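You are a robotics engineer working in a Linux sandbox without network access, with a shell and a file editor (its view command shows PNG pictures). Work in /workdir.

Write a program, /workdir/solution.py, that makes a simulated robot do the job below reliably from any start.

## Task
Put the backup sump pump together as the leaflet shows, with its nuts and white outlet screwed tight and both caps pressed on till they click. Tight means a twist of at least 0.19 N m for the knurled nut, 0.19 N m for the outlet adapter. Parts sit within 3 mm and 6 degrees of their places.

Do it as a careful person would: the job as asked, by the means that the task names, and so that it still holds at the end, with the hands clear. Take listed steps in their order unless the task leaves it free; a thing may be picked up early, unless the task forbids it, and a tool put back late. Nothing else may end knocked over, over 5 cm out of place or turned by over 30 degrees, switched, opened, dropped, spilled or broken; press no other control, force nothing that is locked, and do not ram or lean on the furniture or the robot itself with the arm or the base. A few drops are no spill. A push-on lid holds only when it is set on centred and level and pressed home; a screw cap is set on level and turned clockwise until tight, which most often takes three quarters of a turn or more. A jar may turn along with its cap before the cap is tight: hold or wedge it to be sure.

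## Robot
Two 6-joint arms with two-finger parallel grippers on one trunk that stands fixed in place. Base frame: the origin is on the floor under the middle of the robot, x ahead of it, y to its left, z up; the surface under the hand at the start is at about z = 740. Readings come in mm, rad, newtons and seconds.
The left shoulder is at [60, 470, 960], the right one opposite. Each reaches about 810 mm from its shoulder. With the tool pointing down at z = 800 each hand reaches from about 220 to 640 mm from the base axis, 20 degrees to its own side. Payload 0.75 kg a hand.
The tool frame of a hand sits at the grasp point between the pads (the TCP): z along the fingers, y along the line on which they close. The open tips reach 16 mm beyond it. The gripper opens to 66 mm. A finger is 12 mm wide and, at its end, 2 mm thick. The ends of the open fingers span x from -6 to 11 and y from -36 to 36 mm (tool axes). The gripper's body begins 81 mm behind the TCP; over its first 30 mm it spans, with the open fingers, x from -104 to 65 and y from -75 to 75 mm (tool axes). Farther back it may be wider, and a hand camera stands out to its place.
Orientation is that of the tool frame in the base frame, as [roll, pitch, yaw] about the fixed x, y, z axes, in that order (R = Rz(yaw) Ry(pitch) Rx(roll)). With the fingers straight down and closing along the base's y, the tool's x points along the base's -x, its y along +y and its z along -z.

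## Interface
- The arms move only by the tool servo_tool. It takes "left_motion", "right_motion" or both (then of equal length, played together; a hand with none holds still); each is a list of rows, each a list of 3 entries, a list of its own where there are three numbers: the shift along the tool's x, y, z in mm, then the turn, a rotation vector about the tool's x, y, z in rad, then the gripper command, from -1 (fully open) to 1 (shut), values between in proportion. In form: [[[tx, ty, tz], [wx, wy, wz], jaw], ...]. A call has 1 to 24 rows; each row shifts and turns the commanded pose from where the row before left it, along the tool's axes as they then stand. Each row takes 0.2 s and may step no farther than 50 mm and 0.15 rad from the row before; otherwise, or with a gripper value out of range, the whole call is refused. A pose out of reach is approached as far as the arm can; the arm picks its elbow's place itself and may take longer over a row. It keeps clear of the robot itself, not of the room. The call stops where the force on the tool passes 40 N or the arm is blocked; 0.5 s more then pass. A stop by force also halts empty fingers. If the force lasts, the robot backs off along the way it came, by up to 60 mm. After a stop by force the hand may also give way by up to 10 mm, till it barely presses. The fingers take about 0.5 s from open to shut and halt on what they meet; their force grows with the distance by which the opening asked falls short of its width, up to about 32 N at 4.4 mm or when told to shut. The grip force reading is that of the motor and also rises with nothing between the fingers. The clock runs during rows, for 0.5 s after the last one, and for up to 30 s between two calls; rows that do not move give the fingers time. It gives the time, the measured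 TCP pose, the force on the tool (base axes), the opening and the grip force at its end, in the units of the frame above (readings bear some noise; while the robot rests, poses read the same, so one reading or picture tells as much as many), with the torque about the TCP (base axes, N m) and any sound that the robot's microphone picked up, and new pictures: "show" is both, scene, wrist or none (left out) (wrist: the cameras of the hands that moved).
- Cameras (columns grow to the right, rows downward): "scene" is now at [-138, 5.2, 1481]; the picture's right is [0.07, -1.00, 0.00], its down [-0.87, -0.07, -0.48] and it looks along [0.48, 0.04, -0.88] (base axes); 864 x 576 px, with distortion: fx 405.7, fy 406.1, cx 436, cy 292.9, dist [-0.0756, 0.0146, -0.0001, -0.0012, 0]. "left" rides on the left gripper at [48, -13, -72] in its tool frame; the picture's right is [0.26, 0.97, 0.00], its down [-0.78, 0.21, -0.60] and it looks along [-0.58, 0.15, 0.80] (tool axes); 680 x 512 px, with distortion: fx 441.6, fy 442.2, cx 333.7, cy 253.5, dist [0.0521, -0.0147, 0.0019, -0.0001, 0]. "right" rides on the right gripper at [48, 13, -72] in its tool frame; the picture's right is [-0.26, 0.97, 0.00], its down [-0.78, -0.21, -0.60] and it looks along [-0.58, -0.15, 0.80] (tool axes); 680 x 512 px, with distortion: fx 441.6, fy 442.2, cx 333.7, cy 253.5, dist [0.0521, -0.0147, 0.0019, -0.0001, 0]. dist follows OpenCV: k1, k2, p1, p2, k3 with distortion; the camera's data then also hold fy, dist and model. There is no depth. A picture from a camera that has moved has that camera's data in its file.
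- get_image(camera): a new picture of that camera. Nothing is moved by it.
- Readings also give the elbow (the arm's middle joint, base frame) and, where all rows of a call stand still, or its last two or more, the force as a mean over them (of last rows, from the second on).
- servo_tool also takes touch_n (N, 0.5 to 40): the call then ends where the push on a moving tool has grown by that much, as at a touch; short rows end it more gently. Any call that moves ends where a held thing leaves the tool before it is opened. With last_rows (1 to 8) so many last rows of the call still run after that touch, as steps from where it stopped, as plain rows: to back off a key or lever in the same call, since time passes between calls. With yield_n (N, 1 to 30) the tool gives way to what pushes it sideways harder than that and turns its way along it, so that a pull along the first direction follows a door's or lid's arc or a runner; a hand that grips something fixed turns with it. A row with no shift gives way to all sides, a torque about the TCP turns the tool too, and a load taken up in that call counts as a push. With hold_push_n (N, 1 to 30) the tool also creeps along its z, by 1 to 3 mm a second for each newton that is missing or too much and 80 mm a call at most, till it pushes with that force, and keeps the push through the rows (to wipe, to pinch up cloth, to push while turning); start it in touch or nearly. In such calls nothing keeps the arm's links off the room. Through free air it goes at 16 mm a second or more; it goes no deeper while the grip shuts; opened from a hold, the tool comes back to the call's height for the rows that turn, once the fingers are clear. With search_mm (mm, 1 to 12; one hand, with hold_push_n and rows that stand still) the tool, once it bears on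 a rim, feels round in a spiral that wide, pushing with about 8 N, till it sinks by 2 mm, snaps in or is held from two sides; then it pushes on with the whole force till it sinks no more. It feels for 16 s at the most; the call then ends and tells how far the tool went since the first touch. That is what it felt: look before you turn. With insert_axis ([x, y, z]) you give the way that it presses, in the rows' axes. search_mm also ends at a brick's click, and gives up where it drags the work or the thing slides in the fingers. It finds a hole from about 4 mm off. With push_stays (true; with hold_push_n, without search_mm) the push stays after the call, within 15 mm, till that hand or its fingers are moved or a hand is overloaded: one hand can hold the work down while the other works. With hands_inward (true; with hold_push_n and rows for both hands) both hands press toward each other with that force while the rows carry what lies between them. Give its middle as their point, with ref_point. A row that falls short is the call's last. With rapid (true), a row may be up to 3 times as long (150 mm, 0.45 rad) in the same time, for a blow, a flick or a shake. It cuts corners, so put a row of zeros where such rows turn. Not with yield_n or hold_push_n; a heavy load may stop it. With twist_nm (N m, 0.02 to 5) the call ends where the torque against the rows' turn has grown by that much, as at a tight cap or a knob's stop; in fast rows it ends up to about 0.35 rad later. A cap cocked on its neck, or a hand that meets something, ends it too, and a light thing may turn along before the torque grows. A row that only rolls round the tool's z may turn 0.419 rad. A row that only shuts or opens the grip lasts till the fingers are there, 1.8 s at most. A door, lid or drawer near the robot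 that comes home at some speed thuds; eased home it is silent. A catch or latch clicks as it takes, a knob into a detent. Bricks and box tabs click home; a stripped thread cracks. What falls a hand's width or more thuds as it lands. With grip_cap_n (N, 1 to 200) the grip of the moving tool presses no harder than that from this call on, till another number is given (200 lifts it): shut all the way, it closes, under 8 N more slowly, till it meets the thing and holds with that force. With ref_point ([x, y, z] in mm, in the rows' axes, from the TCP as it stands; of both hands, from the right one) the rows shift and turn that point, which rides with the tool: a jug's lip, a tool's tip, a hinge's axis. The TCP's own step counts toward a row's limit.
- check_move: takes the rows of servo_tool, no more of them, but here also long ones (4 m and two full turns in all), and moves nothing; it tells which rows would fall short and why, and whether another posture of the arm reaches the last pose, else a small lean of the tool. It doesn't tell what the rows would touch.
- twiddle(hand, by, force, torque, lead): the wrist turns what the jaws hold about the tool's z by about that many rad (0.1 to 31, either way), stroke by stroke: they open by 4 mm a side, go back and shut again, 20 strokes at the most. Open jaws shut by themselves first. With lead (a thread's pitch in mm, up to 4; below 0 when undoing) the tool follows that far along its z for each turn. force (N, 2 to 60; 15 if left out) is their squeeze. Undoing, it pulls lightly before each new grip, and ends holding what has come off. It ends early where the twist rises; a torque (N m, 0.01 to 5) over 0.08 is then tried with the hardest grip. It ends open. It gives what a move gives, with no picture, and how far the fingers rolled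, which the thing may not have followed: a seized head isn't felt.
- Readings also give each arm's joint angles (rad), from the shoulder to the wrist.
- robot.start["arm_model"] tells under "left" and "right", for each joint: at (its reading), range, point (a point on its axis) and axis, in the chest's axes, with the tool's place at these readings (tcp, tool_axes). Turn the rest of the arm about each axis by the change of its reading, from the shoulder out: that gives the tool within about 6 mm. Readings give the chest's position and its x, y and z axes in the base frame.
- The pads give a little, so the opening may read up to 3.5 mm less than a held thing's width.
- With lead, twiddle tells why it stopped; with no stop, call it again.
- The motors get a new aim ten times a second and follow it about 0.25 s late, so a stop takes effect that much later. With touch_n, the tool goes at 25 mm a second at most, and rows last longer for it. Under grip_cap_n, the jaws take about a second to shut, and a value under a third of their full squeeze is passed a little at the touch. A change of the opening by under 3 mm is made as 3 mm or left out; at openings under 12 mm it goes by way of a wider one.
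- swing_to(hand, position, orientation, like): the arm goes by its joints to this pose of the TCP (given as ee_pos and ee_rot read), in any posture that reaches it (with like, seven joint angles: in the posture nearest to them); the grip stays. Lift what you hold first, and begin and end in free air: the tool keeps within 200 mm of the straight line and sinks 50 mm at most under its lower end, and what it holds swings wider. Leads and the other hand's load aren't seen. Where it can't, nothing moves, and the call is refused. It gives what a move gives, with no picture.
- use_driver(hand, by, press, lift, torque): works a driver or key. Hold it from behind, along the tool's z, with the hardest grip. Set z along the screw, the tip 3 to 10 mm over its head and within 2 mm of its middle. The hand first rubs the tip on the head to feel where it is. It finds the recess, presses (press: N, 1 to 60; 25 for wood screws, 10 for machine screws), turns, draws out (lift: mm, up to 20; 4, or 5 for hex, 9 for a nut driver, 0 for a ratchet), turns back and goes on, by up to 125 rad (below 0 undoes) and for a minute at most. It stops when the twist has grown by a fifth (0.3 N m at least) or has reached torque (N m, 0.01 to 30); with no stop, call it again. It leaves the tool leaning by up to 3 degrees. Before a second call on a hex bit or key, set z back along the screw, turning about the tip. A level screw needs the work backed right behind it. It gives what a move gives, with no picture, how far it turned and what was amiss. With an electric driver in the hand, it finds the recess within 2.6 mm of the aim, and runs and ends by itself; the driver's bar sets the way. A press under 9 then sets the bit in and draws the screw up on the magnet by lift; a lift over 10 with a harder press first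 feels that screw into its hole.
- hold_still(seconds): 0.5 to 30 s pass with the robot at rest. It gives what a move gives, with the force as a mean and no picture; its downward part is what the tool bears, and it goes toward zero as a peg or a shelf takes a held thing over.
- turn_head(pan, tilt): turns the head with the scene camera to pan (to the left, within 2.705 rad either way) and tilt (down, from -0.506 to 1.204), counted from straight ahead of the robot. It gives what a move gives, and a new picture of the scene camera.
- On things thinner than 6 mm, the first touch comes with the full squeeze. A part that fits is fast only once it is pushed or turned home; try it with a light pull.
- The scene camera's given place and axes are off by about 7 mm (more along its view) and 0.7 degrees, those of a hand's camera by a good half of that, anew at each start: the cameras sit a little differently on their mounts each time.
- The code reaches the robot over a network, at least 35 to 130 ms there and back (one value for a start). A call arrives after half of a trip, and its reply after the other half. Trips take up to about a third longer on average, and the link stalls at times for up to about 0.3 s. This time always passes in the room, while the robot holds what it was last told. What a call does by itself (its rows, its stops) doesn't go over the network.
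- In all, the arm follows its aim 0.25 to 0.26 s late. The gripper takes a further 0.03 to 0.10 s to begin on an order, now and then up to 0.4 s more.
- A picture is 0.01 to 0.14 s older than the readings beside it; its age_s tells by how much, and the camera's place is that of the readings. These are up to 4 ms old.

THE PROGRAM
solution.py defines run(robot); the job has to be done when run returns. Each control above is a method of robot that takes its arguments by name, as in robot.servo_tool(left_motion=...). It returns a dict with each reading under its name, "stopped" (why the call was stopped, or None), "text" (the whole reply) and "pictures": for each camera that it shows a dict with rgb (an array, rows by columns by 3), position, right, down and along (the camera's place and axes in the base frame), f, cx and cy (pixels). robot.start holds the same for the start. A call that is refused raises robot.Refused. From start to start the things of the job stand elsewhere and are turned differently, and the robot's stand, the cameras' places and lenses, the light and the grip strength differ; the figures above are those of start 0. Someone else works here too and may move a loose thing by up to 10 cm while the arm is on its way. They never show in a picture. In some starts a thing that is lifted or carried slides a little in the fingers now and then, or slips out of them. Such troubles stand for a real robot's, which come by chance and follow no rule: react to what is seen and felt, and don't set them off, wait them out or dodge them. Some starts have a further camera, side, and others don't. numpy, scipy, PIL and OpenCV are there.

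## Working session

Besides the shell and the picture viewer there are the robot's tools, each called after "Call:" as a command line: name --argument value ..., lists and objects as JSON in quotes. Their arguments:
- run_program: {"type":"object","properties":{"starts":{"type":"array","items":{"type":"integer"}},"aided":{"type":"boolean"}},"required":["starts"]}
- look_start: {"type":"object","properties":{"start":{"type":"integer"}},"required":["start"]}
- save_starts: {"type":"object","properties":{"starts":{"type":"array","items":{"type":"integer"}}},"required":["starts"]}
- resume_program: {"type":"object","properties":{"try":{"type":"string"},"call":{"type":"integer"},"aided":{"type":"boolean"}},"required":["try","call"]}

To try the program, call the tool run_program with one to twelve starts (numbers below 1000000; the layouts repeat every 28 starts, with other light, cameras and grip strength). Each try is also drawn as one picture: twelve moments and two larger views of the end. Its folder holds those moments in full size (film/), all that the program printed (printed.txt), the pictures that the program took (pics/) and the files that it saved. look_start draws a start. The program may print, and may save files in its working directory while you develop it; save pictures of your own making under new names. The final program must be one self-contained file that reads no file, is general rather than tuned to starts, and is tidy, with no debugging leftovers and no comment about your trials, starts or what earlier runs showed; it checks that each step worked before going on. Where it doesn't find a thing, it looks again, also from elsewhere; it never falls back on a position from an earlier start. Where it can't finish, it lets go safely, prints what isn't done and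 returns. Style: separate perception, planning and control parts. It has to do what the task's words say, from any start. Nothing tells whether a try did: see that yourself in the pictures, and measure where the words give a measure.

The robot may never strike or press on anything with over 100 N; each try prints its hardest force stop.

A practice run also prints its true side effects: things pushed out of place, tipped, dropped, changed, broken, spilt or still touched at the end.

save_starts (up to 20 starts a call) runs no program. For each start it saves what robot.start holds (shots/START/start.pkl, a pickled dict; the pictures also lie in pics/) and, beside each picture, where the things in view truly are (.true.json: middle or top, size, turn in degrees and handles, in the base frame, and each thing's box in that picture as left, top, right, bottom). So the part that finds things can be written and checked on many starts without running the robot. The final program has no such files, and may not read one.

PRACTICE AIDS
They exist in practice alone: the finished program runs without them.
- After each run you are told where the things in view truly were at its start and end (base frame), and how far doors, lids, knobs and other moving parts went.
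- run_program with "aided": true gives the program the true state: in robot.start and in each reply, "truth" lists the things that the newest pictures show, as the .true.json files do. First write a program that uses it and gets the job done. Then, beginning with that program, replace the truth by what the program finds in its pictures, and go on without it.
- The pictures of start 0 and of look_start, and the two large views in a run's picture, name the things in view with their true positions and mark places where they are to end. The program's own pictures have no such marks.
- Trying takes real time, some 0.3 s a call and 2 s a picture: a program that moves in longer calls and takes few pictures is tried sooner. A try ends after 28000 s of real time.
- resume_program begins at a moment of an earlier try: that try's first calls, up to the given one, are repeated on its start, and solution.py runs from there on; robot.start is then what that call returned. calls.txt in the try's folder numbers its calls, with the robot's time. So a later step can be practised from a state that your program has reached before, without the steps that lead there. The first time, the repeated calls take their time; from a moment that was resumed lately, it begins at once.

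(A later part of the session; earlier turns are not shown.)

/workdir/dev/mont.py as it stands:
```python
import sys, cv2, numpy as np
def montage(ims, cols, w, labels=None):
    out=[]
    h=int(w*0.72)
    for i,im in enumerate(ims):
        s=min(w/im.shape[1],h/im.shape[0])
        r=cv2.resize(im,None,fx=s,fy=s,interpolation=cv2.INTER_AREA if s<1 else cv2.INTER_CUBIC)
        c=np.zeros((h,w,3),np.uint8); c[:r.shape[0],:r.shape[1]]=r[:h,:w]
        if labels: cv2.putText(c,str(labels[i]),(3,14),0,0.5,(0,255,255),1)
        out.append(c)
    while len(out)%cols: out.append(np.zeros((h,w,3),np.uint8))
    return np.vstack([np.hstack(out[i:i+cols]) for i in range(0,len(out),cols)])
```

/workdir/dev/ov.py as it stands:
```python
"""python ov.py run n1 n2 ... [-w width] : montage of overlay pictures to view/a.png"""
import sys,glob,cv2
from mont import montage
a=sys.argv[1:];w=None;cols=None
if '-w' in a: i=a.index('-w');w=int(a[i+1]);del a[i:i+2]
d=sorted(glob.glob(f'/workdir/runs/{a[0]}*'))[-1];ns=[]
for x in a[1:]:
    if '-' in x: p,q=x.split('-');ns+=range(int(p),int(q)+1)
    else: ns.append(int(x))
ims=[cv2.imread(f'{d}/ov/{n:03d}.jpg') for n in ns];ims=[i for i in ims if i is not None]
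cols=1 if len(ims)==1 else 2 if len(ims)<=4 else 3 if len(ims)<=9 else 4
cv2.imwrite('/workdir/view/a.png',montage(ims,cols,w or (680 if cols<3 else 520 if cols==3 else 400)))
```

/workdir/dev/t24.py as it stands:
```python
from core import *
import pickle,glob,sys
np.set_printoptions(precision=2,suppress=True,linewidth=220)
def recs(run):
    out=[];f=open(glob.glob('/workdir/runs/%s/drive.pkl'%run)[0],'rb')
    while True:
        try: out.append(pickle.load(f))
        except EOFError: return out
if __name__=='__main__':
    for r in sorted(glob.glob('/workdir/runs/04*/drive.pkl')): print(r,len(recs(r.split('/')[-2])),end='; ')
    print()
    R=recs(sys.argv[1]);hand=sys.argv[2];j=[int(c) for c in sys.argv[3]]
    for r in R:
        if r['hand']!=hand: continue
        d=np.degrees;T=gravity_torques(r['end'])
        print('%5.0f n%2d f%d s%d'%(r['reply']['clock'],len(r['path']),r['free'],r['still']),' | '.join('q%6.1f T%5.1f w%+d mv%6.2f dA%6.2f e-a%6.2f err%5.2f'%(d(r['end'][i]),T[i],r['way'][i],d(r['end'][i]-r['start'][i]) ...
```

```bash
cd /workdir/dev; python ov.py 046_start10 74 77 79 80 -w 600; grep -E "^ *(364.8|413.3|441.0|460.1|509.1) +housing" ../runs/046_start10/log.txt; W=170 ./lg 046_start10 | awk '$1+0>588 && $1+0<616' | grep -E "settle|at " | cut -c1-100;  W=200 ./lg 046_start7 | awk '$1+0>836 && $1+0<952' | grep -E "stroke |TRUE kn|====" | sed 's/ F .*//' | cut -c1-110 | awk 'NR%2==1' | head -50
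```

```text
 364.8         housing q0.39 c0.71 s2 n405 sh0.72
 364.8         housing q0.46 c0.76 s1 n401 sh0.71
 364.8         housing q0.44 c0.75 s1 n402 sh0.72
 364.8         housing q0.40 c0.73 s3 n405 sh0.72
 413.3         housing q0.44 c0.74 s4 n398 sh0.72
 413.3         housing q0.46 c0.74 s3 n396 sh0.71
 413.3         housing q0.49 c0.77 s1 n416 sh0.72
 413.3         housing q0.41 c0.74 s1 n421 sh0.72
 441.0         housing q0.50 c0.76 s1 n634 sh1.00
 460.1         housing q0.42 c0.74 s2 n397 sh0.71
 460.1         housing q0.45 c0.71 s2 n393 sh0.71
 460.1         housing q0.47 c0.75 s1 n399 sh0.71
 460.1         housing q0.42 c0.73 s1 n397 sh0.71
 509.1         housing q0.43 c0.69 s2 n126 sh0.47
 509.1         housing q0.52 c0.69 s3 n130 sh0.46
 509.1         housing q0.92 c0.80 s4 n104 sh0.42
 591.0   at [10.8 -3.7 53.8] tilt 3.45 [0. 0.]
 592.7   at [10.6 -3.1 44. ] tilt 3.27 [0. 0.]
 592.7   settle [ -0.8 -11.    9. ]
 594.1   settle [-0.9 -9.2  6.3]
 595.2   settle [-1.8 -7.7  5.3]
 600.5   at [ 8.3 -2.4 53.5] tilt 2.09 [0. 0.]
 602.6   at [ 6.4 -1.7 41.7] tilt 1.98 [0. 0.]
 602.6   settle [-0.3 -6.6  6.7]
 603.7   settle [-0.6 -6.3  5.8]
 604.4   settle [-0.6 -6.2  5.7]
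 609.3   at [ 6.6 -2.1 50.4] tilt 1.3 [2. 0.]
 611.4   at [ 6.9 -0.9 40.2] tilt 1.13 [2. 0.]
 611.4   settle [ 0.2 -5.   5.2]
 612.4   settle [-0.2 -4.4  4.4]
 613.2   settle [ 0.  -3.   3.1]
 842.2   stroke h 0.37 angle 5.77 w 23.6 twist 0.14 lag 0.20
 844.3   stroke h 0.37 angle 18.94 w 23.6 twist 0.22 lag 0.30
 846.6   stroke h 0.37 angle 32.55 w 23.6 twist 0.28 lag 0.31
 849.3    TRUE knurled nut in housing [ 0.2 64.2 72. ] foot [812.0, 829.0] tilt 0 yaw -170.0
 851.0   stroke h 0.27 angle 5.44 w 23.2 twist 0.23 lag 0.27
 853.3   stroke h 0.27 angle 18.84 w 23.2 twist 0.25 lag 0.33
 855.7   stroke h 0.27 angle 32.4 w 23.2 twist 0.26 lag 0.35
 858.2    TRUE knurled nut in housing [ 0.2 64.2 72. ] foot [812.0, 829.0] tilt 0 yaw -170.0
 860.0   stroke h 0.16 angle 5.79 w 23.6 twist 0.19 lag 0.20
 862.5    TRUE knurled nut in housing [ 0.2 64.2 72. ] foot [812.0, 829.0] tilt 0 yaw -170.0
 865.1 [real 1134] ===== tighten nut 5
 875.6   stroke h 0.54 angle 13.79 w 23.6 twist -0.03 lag 0.03
 877.5   stroke h 0.54 angle 26.84 w 23.6 twist 0.08 lag 0.18
 879.4   stroke h 0.54 angle 40.94 w 23.6 twist -0.0 lag 0.12
 881.2    TRUE knurled nut in housing [-55.2 -31.9  72. ] foot [812.0, 829.0] tilt 0 yaw -133.0
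 882.9   stroke h 0.43 angle 6.29 w 23.6 twist 0.08 lag 0.14
 884.7   stroke h 0.43 angle 20.18 w 23.6 twist 0.1 lag 0.14
 886.6   stroke h 0.43 angle 33.62 w 23.6 twist 0.11 lag 0.18
 889.1    TRUE knurled nut in housing [ 0.2 64.2 72. ] foot [812.0, 829.0] tilt 0 yaw -170.0
 889.1    TRUE knurled nut in housing [ 55.9 -31.8  72. ] foot [812.0, 829.0] tilt 0 yaw -56.0
 892.0   stroke h 0.32 angle 12.91 w 23.2 twist 0.16 lag 0.18
 894.1   stroke h 0.32 angle 26.51 w 23.2 twist 0.14 lag 0.21
 897.0    TRUE knurled nut in housing [ 0.2 64.2 72. ] foot [812.0, 829.0] tilt 0 yaw -170.0
 897.0    TRUE knurled nut in housing [ 55.9 -31.8  72. ] foot [812.0, 829.0] tilt 0 yaw -56.0
 910.1   stroke h 0.0 angle 6.43 w 23.6 twist 0.11 lag 0.13
 912.2   stroke h 0.0 angle 18.08 w 23.2 twist 0.36 lag 0.50
 913.5    TRUE knurled nut in housing [ 55.9 -31.8  72. ] foot [812.0, 829.0] tilt 0 yaw -56.0
 930.1   stroke h 0.1 angle 5.81 w 23.9 twist 0.11 lag 0.19
 932.1   stroke h 0.1 angle 19.3 w 23.9 twist 0.17 lag 0.24
 934.4   stroke h 0.1 angle 32.84 w 23.9 twist 0.16 lag 0.27
 937.1    TRUE knurled nut in housing [ 0.2 64.2 72. ] foot [812.0, 829.0] tilt 0 yaw -170.0
 938.8   stroke h 0.01 angle 5.19 w 23.9 twist 0.24 lag 0.33
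 941.1   stroke h 0.01 angle 20.01 w 23.6 twist 0.06 lag 0.12
 943.3   stroke h 0.01 angle 32.71 w 23.2 twist 0.21 lag 0.30
 946.1    TRUE knurled nut in housing [ 0.2 64.2 72. ] foot [812.0, 829.0] tilt 0 yaw -170.0
 947.9   stroke h 0.0 angle 5.83 w 23.2 twist 0.12 lag 0.18
 950.0   stroke h 0.0 angle 18.59 w 23.2 twist 0.27 lag 0.36
 951.3    TRUE knurled nut in housing [ 55.9 -31.8  72. ] foot [812.0, 829.0] tilt 0 yaw -121.0
```

View /workdir/view/a.png

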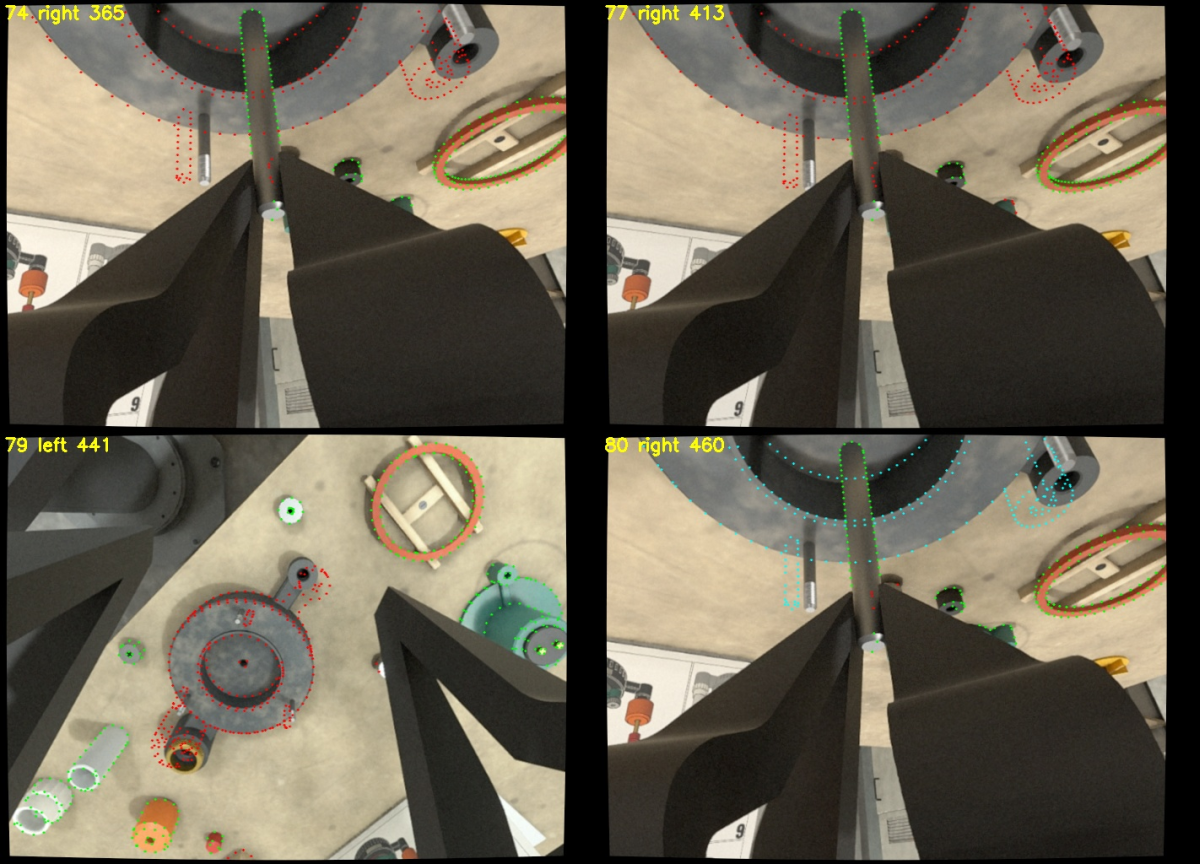

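```bash
cd /workdir/dev; cat > t46.py <<'E'
from t24 import *
run,a,b=sys.argv[1],float(sys.argv[2]),float(sys.argv[3]);d=np.degrees
for r in recs(run):
    if a<r['reply']['clock']<b: print('%5.0f'%r['reply']['clock'],'f%d n%2d'%(r['free'],len(r['path'])),'miss',d(r['end']-r['path'][-1]),'moved',d(r['end']-r['start']),'e-a',d(r['end']-r['aim']),'w',r['way'].astype(int))
print('q',d(r['end']))
E
python t46.py 046_start10 566 625 | sed 's/  */ /g'
```

```text
 568 f1 n 5 miss [ 0.06 -0.22 -0.05 3.7 0.19 0.03] moved [ 0.04 -5.04 0.29 0.25 2.46 5.21] e-a [-0.16 3.09 0.25 -0.39 -0.43 -0.33] w [ 1 -1 1 -1 1 1]
 589 f1 n65 miss [-0.03 0. 0.39 -5.1 -0.12 0.72] moved [ -2.41 -10.17 2.34 -118.11 11.92 -154.62] e-a [-0.25 0.73 0.65 0.99 -0.24 0.37] w [-1 1 1 -1 -1 1]
 591 f1 n 4 miss [ 0.03 0.19 -0.13 -4.08 0.05 -0.17] moved [-0.78 1.67 -0.11 2.86 -2.46 -1.84] e-a [-0.11 0.92 0.65 0.81 -0.07 0.07] w [-1 1 1 1 -1 -1]
 593 f1 n 3 miss [ 0.03 0.05 -0.05 -3.95 -0.01 0.29] moved [ 0.02 0.89 0.41 -0.47 -0.87 1.67] e-a [-0.19 0.87 0.36 0.39 -0.13 0.16] w [-1 1 1 1 -1 1]
 594 f1 n 2 miss [ 0.06 0.1 0.01 -3.5 -0.01 0.05] moved [ 0.04 0.17 0.03 0.47 -0.02 -0.12] e-a [-0.17 0.93 0.4 0.49 -0.12 0.27] w [-1 1 1 1 -1 -1]
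 595 f1 n 1 miss [ 0.05 0.09 0.03 -3. 0.17 -0.34] moved [-0.01 -0.02 0.03 0.5 0.17 -0.39] e-a [-0.17 3.05 0.79 0.71 -0.09 -0.1 ] w [-1 -1 1 1 -1 -1]
 596 f1 n 1 miss [ 0.04 -0.08 -0.09 -2.94 0.17 0. ] moved [-0.02 -0.17 -0.11 0.05 -0.01 0.34] e-a [-0.19 2.93 0.67 0.53 0.07 -0.08] w [-1 -1 1 1 -1 1]
 598 f0 n 6 miss [ 0.02 -0.3 -0.08 -2.92 0.02 0.36] moved [-0.01 0.99 0.43 -0.76 -1.2 1.84] e-a [-0.2 0.56 0.3 0.28 -0.09 0.28] w [-1 1 1 1 -1 1]
 600 f1 n 2 miss [-0.11 -0.08 -0.13 -2.77 -0.06 -0.42] moved [ 0.5 -1.71 -0.4 -1.12 2.35 -1.18] e-a [-0.43 2.89 1.01 0.75 -0.5 -0.25] w [ 1 -1 -1 1 1 -1]
 603 f1 n 3 miss [ 0.03 -0.14 0.21 -2.53 -0.1 0.06] moved [ 0.21 0.99 0.77 -0.67 -0.82 1.92] e-a [-0.33 0.71 0.59 0.75 -0.25 -0.05] w [ 1 1 1 1 -1 1]
 604 f1 n 1 miss [ 0. -0.11 0.05 -2.33 0.03 -0.11] moved [-0.01 0.13 -0.09 0.16 0.11 -0.06] e-a [-0.35 0.7 1.12 0.76 -0.48 -0.2 ] w [ 1 1 -1 1 1 1]
 604 f1 n 1 miss [ 0.01 -0.11 0.06 -2.33 0.04 -0.08] moved [ 0.01 0. 0.02 -0.01 -0. 0.03] e-a [-0.23 0.68 1.14 0.6 -0.46 -0.2 ] w [ 1 1 -1 1 1 1]
 605 f1 n 1 miss [ 0. -0.1 0.05 -2.34 0. -0.01] moved [-0.01 0. -0.01 -0. -0.03 0.07] e-a [-0.24 0.66 1.15 0.46 -0.49 -0.14] w [ 1 1 -1 1 1 1]
 607 f0 n 5 miss [-0.03 -0.34 -0.22 -2.42 0.49 0.43] moved [-0.02 1.01 0.1 -0.87 -0.48 1.96] e-a [-0.27 0.42 0.2 0.17 0.27 0.3 ] w [ 1 1 1 1 -1 1]
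 609 f1 n 2 miss [-0.02 -0.21 0.45 -2.28 -0.21 0.54] moved [ 0.02 -1.95 -0.5 1.23 1.35 -2.62] e-a [-0.26 2.72 1.56 0.5 -0.66 0.62] w [ 1 -1 -1 1 1 -1]
 611 f1 n 2 miss [ 0.05 0.05 -0.09 -2.03 0.09 0.19] moved [ 0.17 1.3 -0.01 -0.93 -0.46 1.39] e-a [-0.3 0.8 0.36 0.58 -0.11 0.1 ] w [ 1 1 1 1 -1 1]
 612 f1 n 1 miss [-0.05 -0.16 0.02 -1.44 -0.06 -0.25] moved [ 0.04 -0.02 0.23 -0.08 -0.09 0.21] e-a [-0.4 0.6 0.44 1.05 -0.26 -0.31] w [ 1 1 1 1 -1 1]
 613 f1 n 1 miss [ 0.07 -0.09 0.12 -1.34 -0.05 -0.06] moved [ 0.12 0.06 0.12 0.1 -0.01 0.19] e-a [-0.29 0.63 0.55 1.02 -0.26 -0.16] w [ 1 1 1 1 -1 1]
 614 f1 n 1 miss [ 0.1 0.08 0.07 -1.31 0.09 0.11] moved [ 0.03 0.17 -0.04 0.02 0.14 0.18] e-a [-0.25 0.79 1.26 0.92 -0.29 0.01] w [ 1 1 -1 1 -1 1]
 616 f0 n 4 miss [ 0.08 -0.49 -0.03 -1.75 0.3 0.06] moved [-0.01 0.68 0.26 -1.22 -0.73 1.48] e-a [-0.06 0.23 0.41 0.29 0.04 -0.03] w [-1 1 1 1 -1 1]
 618 f1 n 3 miss [ 0. -0.23 0.14 -1.71 -0.1 -0.08] moved [ 0.62 -2.3 0.68 -0.38 1.62 -1.02] e-a [-0.34 2.6 0.59 0.57 -0.7 0.11] w [ 1 -1 1 1 1 -1]
 620 f1 n 2 miss [ 0.11 0.07 -0.09 -1.36 0.15 0.06] moved [ 0.14 1.34 0.19 -0.44 -0.46 1.54] e-a [-0.23 0.76 0.37 0.74 -0.14 -0.03] w [ 1 1 1 1 -1 1]
 621 f1 n 1 miss [ 0.1 0.18 -0.14 -1.2 0.38 -0.02] moved [ 0. 0.23 -0.08 0.08 0.13 0.04] e-a [-0.04 0.9 0.31 0.78 0.12 -0.1 ] w [-1 1 1 1 -1 1]
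 622 f1 n 1 miss [ 0.09 0.01 -0.1 -1.14 -0.1 0.02] moved [-0.01 -0.17 0.04 0.05 -0.49 0.05] e-a [-0.02 2.8 0.33 0.74 -0.31 -0.06] w [-1 -1 1 1 -1 1]
 622 f1 n 1 miss [ 0.1 -0. -0.12 -1.18 0.1 0.11] moved [ 0.01 -0.02 -0.01 -0.05 0.19 0.09] e-a [ 0.01 2.78 0.3 0.6 -0.52 0.15] w [-1 -1 1 1 1 1]
 624 f0 n 4 miss [ 0.09 0.15 -0.1 -0.95 0.22 0.24] moved [-0. 1.44 0.33 -0.56 -0.75 1.69] e-a [ 0.01 0.9 0.3 0.65 -0.03 0.15] w [-1 1 1 1 -1 1]
q [ 27.41 -27.39 120.19 4.04 85.27 1.89]
```

```bash
cd /workdir/dev; wc -l src/*; ls; ls /workdir
```

```text
    17 src/00_head.py
   188 src/10_geometry.py
   170 src/20_parts.py
   314 src/30_vision.py
   360 src/40_world.py
   220 src/45_bench.py
   571 src/50_plan.py
   182 src/60_control.py
   317 src/70_skills.py
   387 src/80_job.py
  2726 total
__pycache__
arm0.py
ba.py
ba2.pkl
ba2.py
build.py
cams_008_start3.pkl
ck
core.py
devlib.py
dog.py
e1.py
e2.py
e3.py
e4.py
e5.py
e6.py
e7.py
ed.py
errm.py
fitfinger.py
geo.py
kin.py
lay.py
ld.py
lg
maps.py
mont.py
mounts.pkl
old
ov.py
posed.pkl
posed.py
shapes.py
src
st.py
t1.py
t10.py
t11.py
t12.py
t13.py
t14.py
t15.py
t16.py
t17.py
t18.py
t19.py
t2.py
t20.py
t21.py
t22.py
t23.py
t24.py
t25.py
t26.py
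t27.py
t28.py
t29.py
t3.py
t30.py
t31.py
t32.py
t33.py
t34.py
t35.py
t36.py
t37.py
t38.py
t39.py
t4.py
t40.py
t41.py
t42.py
t43.py
t44.py
t45.py
t46.py
t5.py
t6.py
t7.py
t8.py
t9.py
tones.pkl
topv.py
vis.py
x1.py
x2.py
x3.py
x4.py
x5.py
x6.py
x7.py
x8.py
y1.py
y2.py
y3.py
y4.py
y5.py
y6.py
dev
pics
runs
shots
solution.py
start0
view
```

```bash
cd /workdir/dev; cat src/40_world.py
```

```text
# ======================================================================================
# Perception: one estimate of the arms' errors and of where all things are
# ======================================================================================

class ArmModel:
    """How an arm's true pose differs from its readings."""
    OFFSETS, SAG, BASE, WOBBLE, MOUNT = (slice(6 * i, 6 * i + 6) for i in range(5))
    SPREADS = np.r_[np.radians([1.5, 1.5, 2, 3, 2.5, 2]), np.radians([0, 0.08, 0.12, 0.5, 0.5, 0]),
                    [3.0] * 3, [0.008] * 3, [0.8] * 3, [0.004] * 3, [0.25] * 3, [0.002] * 3]

    def __init__(self, hand, slot):
        self.hand, self.slot = hand, slot
        self.errors = np.zeros(len(self.SPREADS))
        self.mount = nominal_mount(hand)
        self.joints, self.width = None, OPEN
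        self.bench_tone, self.window = None, None

    def base(self):
        return shift(SHOULDER[self.hand]) @ from_twist(self.errors[self.BASE])

    def bend(self, joints):
        return self.errors[self.OFFSETS] + self.errors[self.SAG] * gravity_torques(joints)

    def frames(self, joints):
        frames = [self.base() @ frame for frame in link_frames(joints + self.bend(joints))]
        return frames[:6] + [frames[6] @ from_twist(self.errors[self.WOBBLE])]

    def tool(self, joints=None):
        return self.frames(self.joints if joints is None else joints)[6]

    def camera_on_tool(self):
        return self.mount @ from_twist(self.errors[self.MOUNT])

    def camera(self):
        return self.tool() @ self.camera_on_tool()

    def readings_for(self, tool):
        """Joint readings at which the tool truly has this pose, and how far the elbow is then bent."""
        true = joints_for(inverse(self.base()) @ tool @ inverse(from_twist(self.errors[self.WOBBLE])))
        joints = true - self.bend(true - self.errors[self.OFFSETS])
        return joints, np.minimum(true[..., 2], joints[..., 2]) - ELBOW_STRAIGHT

    def locate(self, size):
        """The tool's pose, and its twist in the base frame for each of the estimate's errors."""
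        frames = self.frames(self.joints)
        axes = np.array([adjoint(frame)[:, 3 + axis] for frame, axis in zip(frames, JOINT_AXES)]).T
        jacobian = np.zeros((6, size))
        jacobian[:, self.slot] = np.hstack([axes, axes * gravity_torques(self.joints), adjoint(self.base()),
                                            adjoint(frames[6]), np.zeros((6, 6))])
        return frames[6], jacobian

    def correct(self, change):
        self.errors += change[self.slot]


class Thing:
    """A part or a piece of furniture. Its pose is given in the frame of what carries it, if anything does.

    One that is upset may have fallen over. Its haunt is the seat it was last at, its decoys are places that only looked like it.
    """

    def __init__(self, name, slot):
        self.name, self.shape, self.slot = name, SHAPES[name], slot
        self.carrier, self.local = None, None
        self.rests = [self.shape.resting(tilt) for tilt in np.radians([0, *FALLEN_TILTS.get(name, ())])]
        self.misses, self.fixed, self.upset, self.haunt, self.decoys = 0, False, False, None, []

    @property
    def known(self):
        return self.local is not None and (self.carrier is None or self.in_hand or self.carrier.known)

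    @property
    def pose(self):
        if self.carrier is None:
            return self.local
        return (self.carrier.tool() if self.in_hand else self.carrier.pose) @ self.local

    @property
    def in_hand(self):
        return isinstance(self.carrier, ArmModel)

    @property
    def place(self):
        return self.pose[:3, 3]

    @property
    def loose(self):
        return self.carrier is None and self.name not in ('housing', 'rack')

    @property
    def middle(self):
        return spot(self.pose, self.shape.height / 2 * UP)

    @property
    def fallen(self):
        return not self.in_hand and tilt_of(self.pose) > 1

    def looks(self):
        return self.shape.seen_at(tilt_of(self.pose))

    def at_rest(self, pose):
        """Of the poses in which the thing rests on the bench top, the one most like this."""
        rest = min(self.rests, key=lambda rest: abs(tilt_of(rest) - tilt_of(pose)))
        rest = turn(Z, bearing(pose[:3, Z if lies(rest) else X])) @ rest
        return shift((*(pose - rest)[:2, 3], TABLE)) @ rest

    def with_carriers(self):
        return [self] + (self.carrier.with_carriers() if isinstance(self.carrier, Thing) else [])

    def locate(self, size):
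        base, jacobian = self.carrier.locate(size) if self.carrier else (np.eye(4), np.zeros((6, size)))
        jacobian[:, self.slot] += adjoint(base @ self.local)
        return base @ self.local, jacobian

    def correct(self, change):
        if self.local is not None:
            self.local = self.local @ from_twist(change[self.slot])


def spread_of(across, up, tilt, yaw):
    """Covariance of a pose whose errors are given along and about the level and the upright axes."""
    return np.diag(np.square([across, across, up, tilt, tilt, yaw]))


def turned(covariance, pose):
    """A covariance given in the axes that hold a pose, in the pose's own axes."""
    axes = np.kron(np.eye(2), pose[:3, :3])
    return axes.T @ covariance @ axes


def matcher(thing):
    return match_edges if thing.name in PLAIN and not lies(thing.pose) else match_colours


# How far a part may be off, along and about the tool's axes: when it has been gripped or has slid, has met something, or neither.
SLIDING, YIELDING, CREEPING = np.array([(2.0, 0.5, 2.0, 0.02, 0.05, 0.02), (0.6, 0.02, 0.6, 0.0005, 0.04, 0.0005),
                                        (0.3, 0.04, 0.3, 0.0012, 0.01, 0.0012)])


class World:
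    """A Kalman filter over the arms' errors and the things' poses, fed by the edges in the pictures."""

    def __init__(self, names):
        count = len(ArmModel.SPREADS)
        self.arms = {hand: ArmModel(hand, slice(i * count, (i + 1) * count)) for i, hand in enumerate(SIDE)}
        self.things = [Thing(name, slice(2 * count + 6 * i, 2 * count + 6 * i + 6)) for i, name in enumerate(names)]
        self.covariance = np.diag(np.r_[ArmModel.SPREADS, ArmModel.SPREADS, np.ones(6 * len(names))] ** 2)
        self.size = len(self.covariance)

    def __getitem__(self, name):
        return next(thing for thing in self.things if thing.name == name)

    def known(self, but=()):
        return [thing for thing in self.things if thing.known and thing not in but]

    def put(self, thing, pose, covariance, carrier=None):
        """Start a thing's estimate anew at a pose in the base frame, with a covariance in the base frame's axes."""
        base = np.eye(4) if carrier is None else carrier.locate(self.size)[0]
        thing.carrier, thing.local, thing.misses = carrier, inverse(base) @ pose, 0
        self.covariance[thing.slot], self.covariance[:, thing.slot] = 0, 0
        self.loosen(thing, covariance)

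    def loosen(self, thing, covariance):
        self.covariance[thing.slot, thing.slot] += turned(covariance, thing.pose)

    def pin(self, thing, height):
        """Take it as known that a thing which is estimated to sit this high over its seat is in fact on it."""
        link = self.covariance[thing.slot.start + Z].copy()
        gain = link / (link[thing.slot.start + Z] + 0.15 ** 2)
        self.correct(-height * gain)
        self.covariance -= np.outer(gain, link)

    def correct(self, change):
        for member in [*self.arms.values(), *self.things]:
            member.correct(change)

    def let_slide(self, thing, spreads=CREEPING):
        """Allow for a held thing's sliding and swivelling between the pads, along and about the tool's axes."""
        motion = adjoint(inverse(thing.local) @ PADS) * spreads
        self.covariance[thing.slot, thing.slot] += motion @ motion.T

    def spin(self, thing, rotation):
        """Take a thing as turned in its own frame."""
        axes = np.eye(self.size)
        axes[thing.slot, thing.slot] = adjoint(inverse(rotation))
        thing.local, self.covariance = thing.local @ rotation, axes @ self.covariance @ axes.T

    def lose(self, thing):
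        thing.carrier = thing.local = None

    def moved(self, hand, joints, width):
        """Take new readings. The part of the error that no model explains changes with the distance gone."""
        arm = self.arms[hand]
        gone = 0 if arm.joints is None else norm((joints - arm.joints) * (1, 1, 1, 0.7, 0.7, 0.4))
        arm.joints, arm.width = joints, width
        if gone > 0.003:
            keep = 0.96 * np.exp(-gone / 0.7)
            index = np.arange(self.size)[arm.slot][arm.WOBBLE]
            arm.errors[arm.WOBBLE] *= keep
            self.covariance[index] *= keep
            self.covariance[:, index] *= keep
            self.covariance[index, index] += (1 - keep ** 2) * arm.SPREADS[arm.WOBBLE] ** 2

    def seen_from(self, hand, thing):
        """A thing's pose in a camera's frame, and that pose's twist for each of the estimate's errors."""
        arm = self.arms[hand]
        tool, motion = arm.locate(self.size)
        camera = tool @ arm.camera_on_tool()
        motion[:, arm.slot][:, arm.MOUNT] = adjoint(camera)
        pose, jacobian = thing.locate(self.size)
        return inverse(camera) @ pose, adjoint(inverse(pose)) @ (jacobian - motion)

    def scene(self, hand, but=()):
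        to_camera = inverse(self.arms[hand].camera())
        return [(thing.shape, to_camera @ thing.pose) for thing in self.known(but)]

    def absorb(self, hand, thing, fit):
        total = np.zeros(self.size)
        for _ in range(3):
            pose, jacobian = self.seen_from(hand, thing)
            link = self.covariance @ jacobian.T
            gain = link @ np.linalg.inv(np.eye(6) + fit.information @ jacobian @ link)
            change = gain @ (fit.information @ (to_twist(inverse(pose) @ fit.pose) + jacobian @ total) + fit.pull) - total
            total += change
            self.correct(change)
        self.covariance -= gain @ fit.information @ link.T
        self.covariance = (self.covariance + self.covariance.T) / 2

    def develop(self, hand, picture):
        """Mask the hands in a picture and take the bench top's colour from it."""
        arm, other = self.arms[hand], self.arms[OTHER[hand]]
        picture.hide_fingers(arm.camera_on_tool(), arm.width)
        if norm(other.tool()[:3, 3] - arm.tool()[:3, 3]) < 250:
            spheres = hand_spheres(other.hand, other.width)
            picture.hide_balls(carry(inverse(arm.camera()) @ other.tool(), spheres[:, :3]), spheres[:, 3])
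        pixels = picture.grid(8).reshape(-1, 2)
        rays, tone = picture.rays(pixels), picture.at(picture.tone, pixels)
        x, y, _ = self.on_plane(hand, rays, TABLE).T
        bare = picture.at(picture.free, pixels) & (cast_scene(self.scene(hand), rays)[1] < 0)
        bare &= (x > 240) & (x < 850) & (y > -460) & (y < 680) & (tone[:, 1] - tone[:, 2] > 0.15) & (tone[:, 0] > 3.9)
        if arm.bench_tone is not None:
            bare &= norm((tone - arm.bench_tone)[:, 1:]) < 0.12
        if bare.mean() > 0.04:
            tone = tone[bare][::3]
            support = (norm((tone[:, None] - tone[::4]) * (0.2, 1, 1)) < 0.05).sum(1)
            arm.bench_tone = np.median(tone[norm((tone - tone[support.argmax()]) * (0.2, 1, 1)) < 0.07], 0)
        picture.bench = np.median(tone, 0) if arm.bench_tone is None else arm.bench_tone
        return picture

    def on_plane(self, hand, rays, height):
        camera = self.arms[hand].camera()
        rays = rays @ camera[:3, :3].T
        return camera[:3, 3] + rays * (height - camera[2, 3]) / np.minimum(rays[:, 2:], -1e-3)

    def shown_area(self, hand, picture, thing):
        """Roughly how many pixels of a thing the picture should show."""
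        hull = carry(inverse(self.arms[hand].camera()) @ thing.pose, thing.shape.hull)
        pixels = picture.project(hull)
        shown = (hull[:, 2] > 20) & picture.at(picture.free, pixels)
        return cv2.contourArea(cv2.convexHull(pixels[shown].astype(np.float32))) * shown.mean() if shown.any() else 0.0

    def measure(self, hand, picture, thing, reach=None):
        """Fit a thing to a picture, searching as far as it may be off; None if too little of it shows."""
        pose, jacobian = self.seen_from(hand, thing)
        prior = jacobian @ self.covariance @ jacobian.T + spread_of(0.05, 0.05, 1e-3, 1e-3)
        shape, others, match = thing.looks(), self.scene(hand, [thing]), matcher(thing)
        doubt = reach / 3.5 if reach else twist_for_offset(picture, shape, pose, prior, np.zeros(2))[1]
        cover = match(picture, shape, pose, others, min(3.5 * doubt, 90) if doubt > 1.5 else 0)
        if cover.area < max(60, doubt ** 2):
            return None
        start = twist_for_offset(picture, shape, pose, prior, cover.offset)[0]
        fit = fit_edges(picture, shape, pose, prior, others, start, 3 + 1.5 * doubt)
        return fit and (fit, match(picture, shape, fit.pose, others))

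    def track(self, hand, picture, thing, edges=0.52, both=0.87):
        """Refine the estimate by a thing in a picture. True if it is there, False if not, None if it can't be told.

        Its edges have to agree by so much, and its edges and colours together by so much.
        """
        measured = self.measure(hand, picture, thing)
        if measured is None:
            return None
        fit, cover = measured
        note('       ', thing.name, 'q%.2f c%.2f s%.0f n%d sh%.2f' % (fit.quality, cover.score, fit.surprise, fit.count, cover.share))
        if fit.quality < edges or fit.quality + 0.5 * min(cover.score, 0.7) < both or fit.surprise > 30:
            return False if cover.share > 0.6 and fit.count > 15 else None
        self.absorb(hand, thing, fit)
        return True

    def state(self):
        return (self.covariance.copy(), [arm.errors.copy() for arm in self.arms.values()],
                [thing.local for thing in self.things])

    def restore(self, state):
        self.covariance = state[0].copy()
        for arm, errors in zip(self.arms.values(), state[1]):
            arm.errors = errors.copy()
        for thing, local in zip(self.things, state[2]):
            thing.local = local

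    def slid_poses(self, hand, picture, thing):
        """The poses between the pads in which a held thing best agrees with a picture's colours."""
        to_camera, others = inverse(self.arms[hand].camera()) @ thing.carrier.tool(), self.scene(hand, [thing])
        swivels = PADS @ turn(Y, np.radians(np.arange(-32, 33, 4))) @ inverse(PADS) @ thing.local
        poses = [shift((x, 0, 0)) @ swivel @ lift(z) for swivel in swivels for x in (-4, 0, 4) for z in (-14, -7, 0, 6)]
        match, shape = matcher(thing), thing.looks()
        covers = [match(picture, shape, to_camera @ pose, others) for pose in poses]
        return [poses[index] for index in np.argsort([-cover.score * min(1, cover.area / 300) for cover in covers])[:4]]

    def regain(self, hand, picture, thing):
        """Look farther round for a thing that may have been pushed or may have slid, and then make do with a fair fit."""
        before, loose = self.state(), thing.carrier is not None or thing.name == 'ring'

        def widen():
            if thing.in_hand:
                self.let_slide(thing, SLIDING)
                yield
                for pose in self.slid_poses(hand, picture, thing):
                    thing.local = pose
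                    self.let_slide(thing, SLIDING)
                    yield
            for size in () if thing.in_hand else (3.0, 9.0):
                self.loosen(thing, spread_of(size, size * loose, 0.025 * size * loose, 0.015 * size))
                yield

        for _ in widen():
            if self.track(hand, picture, thing, 0.66, 0.8 if thing.in_hand else 0.87):
                break
            self.restore(before)
        else:
            if not self.track(hand, picture, thing, 0.42, 0.6 if thing.in_hand else 0.75):
                return False
        thing.misses = 0
        return True

    def observe(self, hand, picture, wanted=None, most=7):
        """Refine the estimate by the wanted things and the largest others in a picture. Returns those that were seen.

        If many then disagree, the thing that was fitted first may have misled, and is tried last instead.
        """
        areas = {thing: self.shown_area(hand, picture, thing) * (0.1 if thing.name in PLAIN else 1) for thing in self.known()}
        order = sorted((thing for thing in areas if areas[thing] > 5), key=areas.get, reverse=True)
        order = [thing for rank, thing in enumerate(order) if wanted is None or rank < most or thing in wanted]
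        before, tries = self.state(), []
        for _ in range(3):
            self.restore(before)
            verdicts = {thing: self.track(hand, picture, thing) for thing in order}
            seen, missed = ([thing for thing in order if verdicts[thing] is value] for value in (True, False))
            tries.append((len(seen) - len(missed), self.state(), seen, missed))
            if not seen or len(missed) < max(2, len(seen) / 2):
                break
            order.append(order.pop(order.index(seen[0])))
        _, state, seen, missed = max(tries, key=lambda attempt: attempt[0])
        self.restore(state)
        seen = {carrier for thing in seen for carrier in thing.with_carriers()}
        for thing in seen.union(missed):
            thing.misses = 0 if thing in seen else thing.misses + 1
        return seen
```

```bash
cd /workdir/dev; cat src/60_control.py
```

```text
# ======================================================================================
# Control: the arms
# ======================================================================================

class Setback(Exception):
    """A step did not go as planned. The place, if one is given, has to be looked at anew."""

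    def __init__(self, message, place=None):
        super().__init__(message)
        self.place = place


class DeadEnd(Exception):
    """The job can't go on."""


class Drive:
    """Aims an arm's soft joints past their sag and their friction, and learns both as it goes."""
    STIFFNESS = np.array([43, 265, 227, 10.4, 37, 10.4])
    SAG, SAG_PER_TORQUE = np.radians([(0, 0.05, 0.5, 0, 0, 0), (0, 0.135, 0, 0.5, 0.3, 0)])
    SLACK, SLACK_PER_TORQUE = np.radians([(0.11, 0.2, 0.39, 0.13, 0.19, 0.15), (0, 0.075, 0, 0, 0, 0)])
    # For each joint, the spread of its sag and of its slack: at first, and what a long move adds.
    DOUBT, DRIFT = np.radians([[(0.1, 0.05), (0.5, 0.15), (0.5, 0.12), (0.1, 0.08), (0.2, 0.06), (0.15, 0.06)],
                               [(0.05, 0.02), (0.1, 0.06), (0.12, 0.08), (0.08, 0.06), (0.1, 0.02), (0.08, 0.02)]])
    JITTER = np.radians([0.13, 0.18, 0.26, 0.2, 0.24, 0.22])

    def __init__(self):
        self.aim, self.told, self.adrift, self.stop, self.opening = None, None, True, '', OPEN
        self.way, self.idle, self.load, self.unloaded = np.ones(6), np.zeros(6), 0.0, None
        self.learnt, self.covariance = np.zeros((6, 2)), np.eye(2) * self.DOUBT[:, None] ** 2

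    def lag(self, joints, way):
        """How far the joints rest from their aim after they have moved this way."""
        torques, burden = gravity_torques(joints), load_torques(joints, self.load)
        sag = self.SAG + self.SAG_PER_TORQUE * torques + burden / self.STIFFNESS + self.learnt[:, 0]
        return sag - way * (self.SLACK + self.SLACK_PER_TORQUE * np.abs(torques + burden) + self.learnt[:, 1])

    def at_ease(self, joints):
        """The aim at which the joints stay where they are and push on nothing."""
        return joints - (self.lag(joints, 1) + self.lag(joints, -1)) / 2

    def urged(self):
        """The way that each joint is pushed. One that has stood for a while is left at ease, where it doesn't creep."""
        return self.way * (self.idle < 3)

    def aims_for(self, start, path):
        ways, turning_point = [], start
        for joints in path:
            moves = np.abs(joints - turning_point) > np.radians(0.07)
            self.way = np.where(moves, np.sign(joints - turning_point), self.way)
            turning_point, self.idle = np.where(moves, joints, turning_point), np.where(moves, 0, self.idle + 1)
            ways.append(self.urged())
        return path - self.lag(path, np.array(ways))

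    def bias_for(self, joints, force):
        """How far past their rest the joints are to be aimed for the fingertips to push with a force."""
        return force @ tip_motion(joints)[:3] / 1000 / self.STIFFNESS

    def bear(self, load):
        """Take up or give up a load in kg, after which the sag has to be learnt anew."""
        if load != self.load:
            self.unloaded = self.unloaded if self.load else self.learnt
            self.load, self.learnt = load, self.unloaded
            self.covariance += np.eye(2) * (self.DOUBT[:, None] / 2) ** 2

    def learn(self, start, joints):
        """A Kalman step on the sag and the slack, by where a free move has left the joints."""
        self.covariance += np.eye(2) * self.DRIFT[:, None] ** 2 * np.minimum(1, np.abs(joints - start) / 0.17)[:, None, None]
        surprise = np.clip(joints - self.aim - self.lag(joints, self.urged()), -0.02, 0.02)
        telling = ((joints - start) * self.way > np.radians(0.1)) | (surprise * self.urged() < 0) | (np.abs(joints - start) > 0.1)
        effect = np.stack([np.ones(6), -self.way], -1)
        link = np.einsum('jab,jb->ja', self.covariance, effect)
        gain = link * (telling / ((link * effect).sum(1) + self.JITTER ** 2))[:, None]
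        self.learnt = self.learnt + gain * surprise[:, None]
        self.covariance -= gain[:, :, None] * link[:, None]

    def row(self, pose=None):
        """A row of the servo tool that leads to a pose, rounded as the robot rounds it so that the next row makes up for that."""
        step = np.zeros(6) if pose is None else to_twist(inverse(self.told) @ pose)
        step = np.r_[step[:3].round(1), step[3:].round(4)]
        self.told = self.told @ from_twist(step)
        return [step[:3].tolist(), step[3:].tolist(), float(np.clip(1 - 2 * self.opening / OPEN, -1, 1))]

    def rows_to(self, aims, pace):
        """Rows of the servo tool through these aims, with more put in where a step would be too long."""
        rows = []
        for aim in aims:
            for count in itertools.count(1):
                poses = link_frames(np.linspace(self.aim, aim, count + 1))[6]
                steps = np.array([to_twist(step) for step in inverse(poses[:-1]) @ poses[1:]])
                if norm(steps[:, :3]).max() < (10 if self.load else 49 * pace) and norm(steps[:, 3:]).max() < 0.147 * pace:
                    break
            rows += map(self.row, poses[1:])
            self.aim = aim
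        return rows


class Rig:
    """The robot. Every reply goes into the world's estimate."""

    def __init__(self, robot, world):
        self.robot, self.world = robot, world
        self.drives = {hand: Drive() for hand in SIDE}
        self.clicks = 0
        self.read(robot.start)

    def read(self, reply):
        self.reply = reply
        self.clicks += bool(re.search('heard:.*(snap|click)', reply['text']))
        hear(reply)  # dev
        for hand in SIDE:
            tool = shift(np.array(reply[hand + '_ee_pos']) - SHOULDER[hand])
            tool[:3, :3] = Rotation.from_euler('xyz', reply[hand + '_ee_rot']).as_matrix()
            self.world.moved(hand, joints_for(tool), reply[hand + '_gripper_width'])

    def anchor(self, hand):
        """Make the robot's aim a known one, where the arm now is."""
        drive, joints = self.drives[hand], self.world.arms[hand].joints
        drive.aim, drive.adrift = drive.at_ease(joints), False
        tool = shift(SHOULDER[hand]) @ link_frames(drive.aim)[6]
        try:
            self.read(self.robot.swing_to(hand=hand, position=tool[:3, 3].tolist(), like=list(self.reply[hand + '_joint angles']),
                                          orientation=Rotation.from_matrix(tool[:3, :3]).as_euler('xyz').tolist()))
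            note('  anchor', self.reply['stopped'], np.degrees(self.world.arms[hand].joints - joints), 'F', self.reply[hand + '_ft_force'], 'M', self.reply[hand + '_moment'])
        except self.robot.Refused as refusal:
            note('REFUSED', refusal)
            drive.aim = joints
        drive.told = link_frames(drive.aim)[6]

    def play(self, hand, aims=(), opening=None, still=0, show=False, **options):
        """Set the fingers to an opening, if one is given, and send the hand through the aims. False if it was stopped."""
        drive, rows = self.drives[hand], []
        if opening is not None:
            drive.opening = opening
            rows.append(drive.row())
        rows += drive.rows_to(aims, 3 if options.get('rapid') else 1) + [drive.row()] * still
        for first in range(0, len(rows), 24):
            shown = {'show': 'wrist'} if show and first + 24 >= len(rows) else {}
            try:
                self.read(self.robot.servo_tool(**{hand + '_motion': rows[first:first + 24]}, **shown, **options))
            except self.robot.Refused as refusal:
                self.anchor(hand)
                raise Setback(f'a move was refused ({refusal})')
            if self.reply['stopped'] or 'short' in self.reply['text'] or 'out of reach' in self.reply['text']:
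                note('  stop', (self.reply['stopped'] or '')[:110] or self.reply['text'].split('\n')[-3:], 'F', self.reply[hand + '_ft_force'], 'M', self.reply[hand + '_moment'])
                drive.stop = self.reply['stopped'] or ''
                self.anchor(hand)
                drive.adrift = True
                return False
        return True

    def stopped_by_friction(self, hand):
        """Whether the last stop was one by force of an arm so straight that its joints' friction reads as a large force."""
        return 'force' in self.drives[hand].stop and self.world.arms[hand].joints[2] < ELBOW_STRAIGHT + 0.8

    def follow(self, hand, path, free=True, **options):
        """Lead the joints along a path of readings. Only a free move tells about the sag and the friction."""
        drive, arm = self.drives[hand], self.world.arms[hand]
        start = arm.joints
        record = dict(hand=hand, start=arm.joints, aim0=drive.aim, way0=drive.way, path=path, learnt=drive.learnt.copy(), load=drive.load, free=free, still=options.get('still', 0), rapid=options.get('rapid'))  # dev
        done = self.play(hand, drive.aims_for(start, path), **options)
        drive_log(dict(record, done=done, aim=drive.aim, way=drive.way, end=arm.joints, reply={k: v for k, v in self.reply.items() if k.startswith(hand) or k == 'clock'}))  # dev
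        if done and free:
            drive.learn(start, arm.joints)
        return done

    def glide(self, hand, tool, step=12.0, **options):
        """Move the tool straight to a pose, or as near as it reaches, by this many mm a row."""
        arm = self.world.arms[hand]
        return self.follow(hand, arm.readings_for(between(arm.tool(), within_reach(arm, tool), step))[0], **options)

    def ease(self, hand, **options):
        """Stop pushing."""
        drive = self.drives[hand]
        self.play(hand, np.linspace(drive.aim, drive.at_ease(self.world.arms[hand].joints), 4)[1:], **options)

    def picture(self, hand):
        """The picture of the last reply, or a new one."""
        data = self.reply.get('pictures', {}).pop(hand, None) or self.robot.get_image(camera=hand)['pictures'][hand]
        return Picture(data)
```

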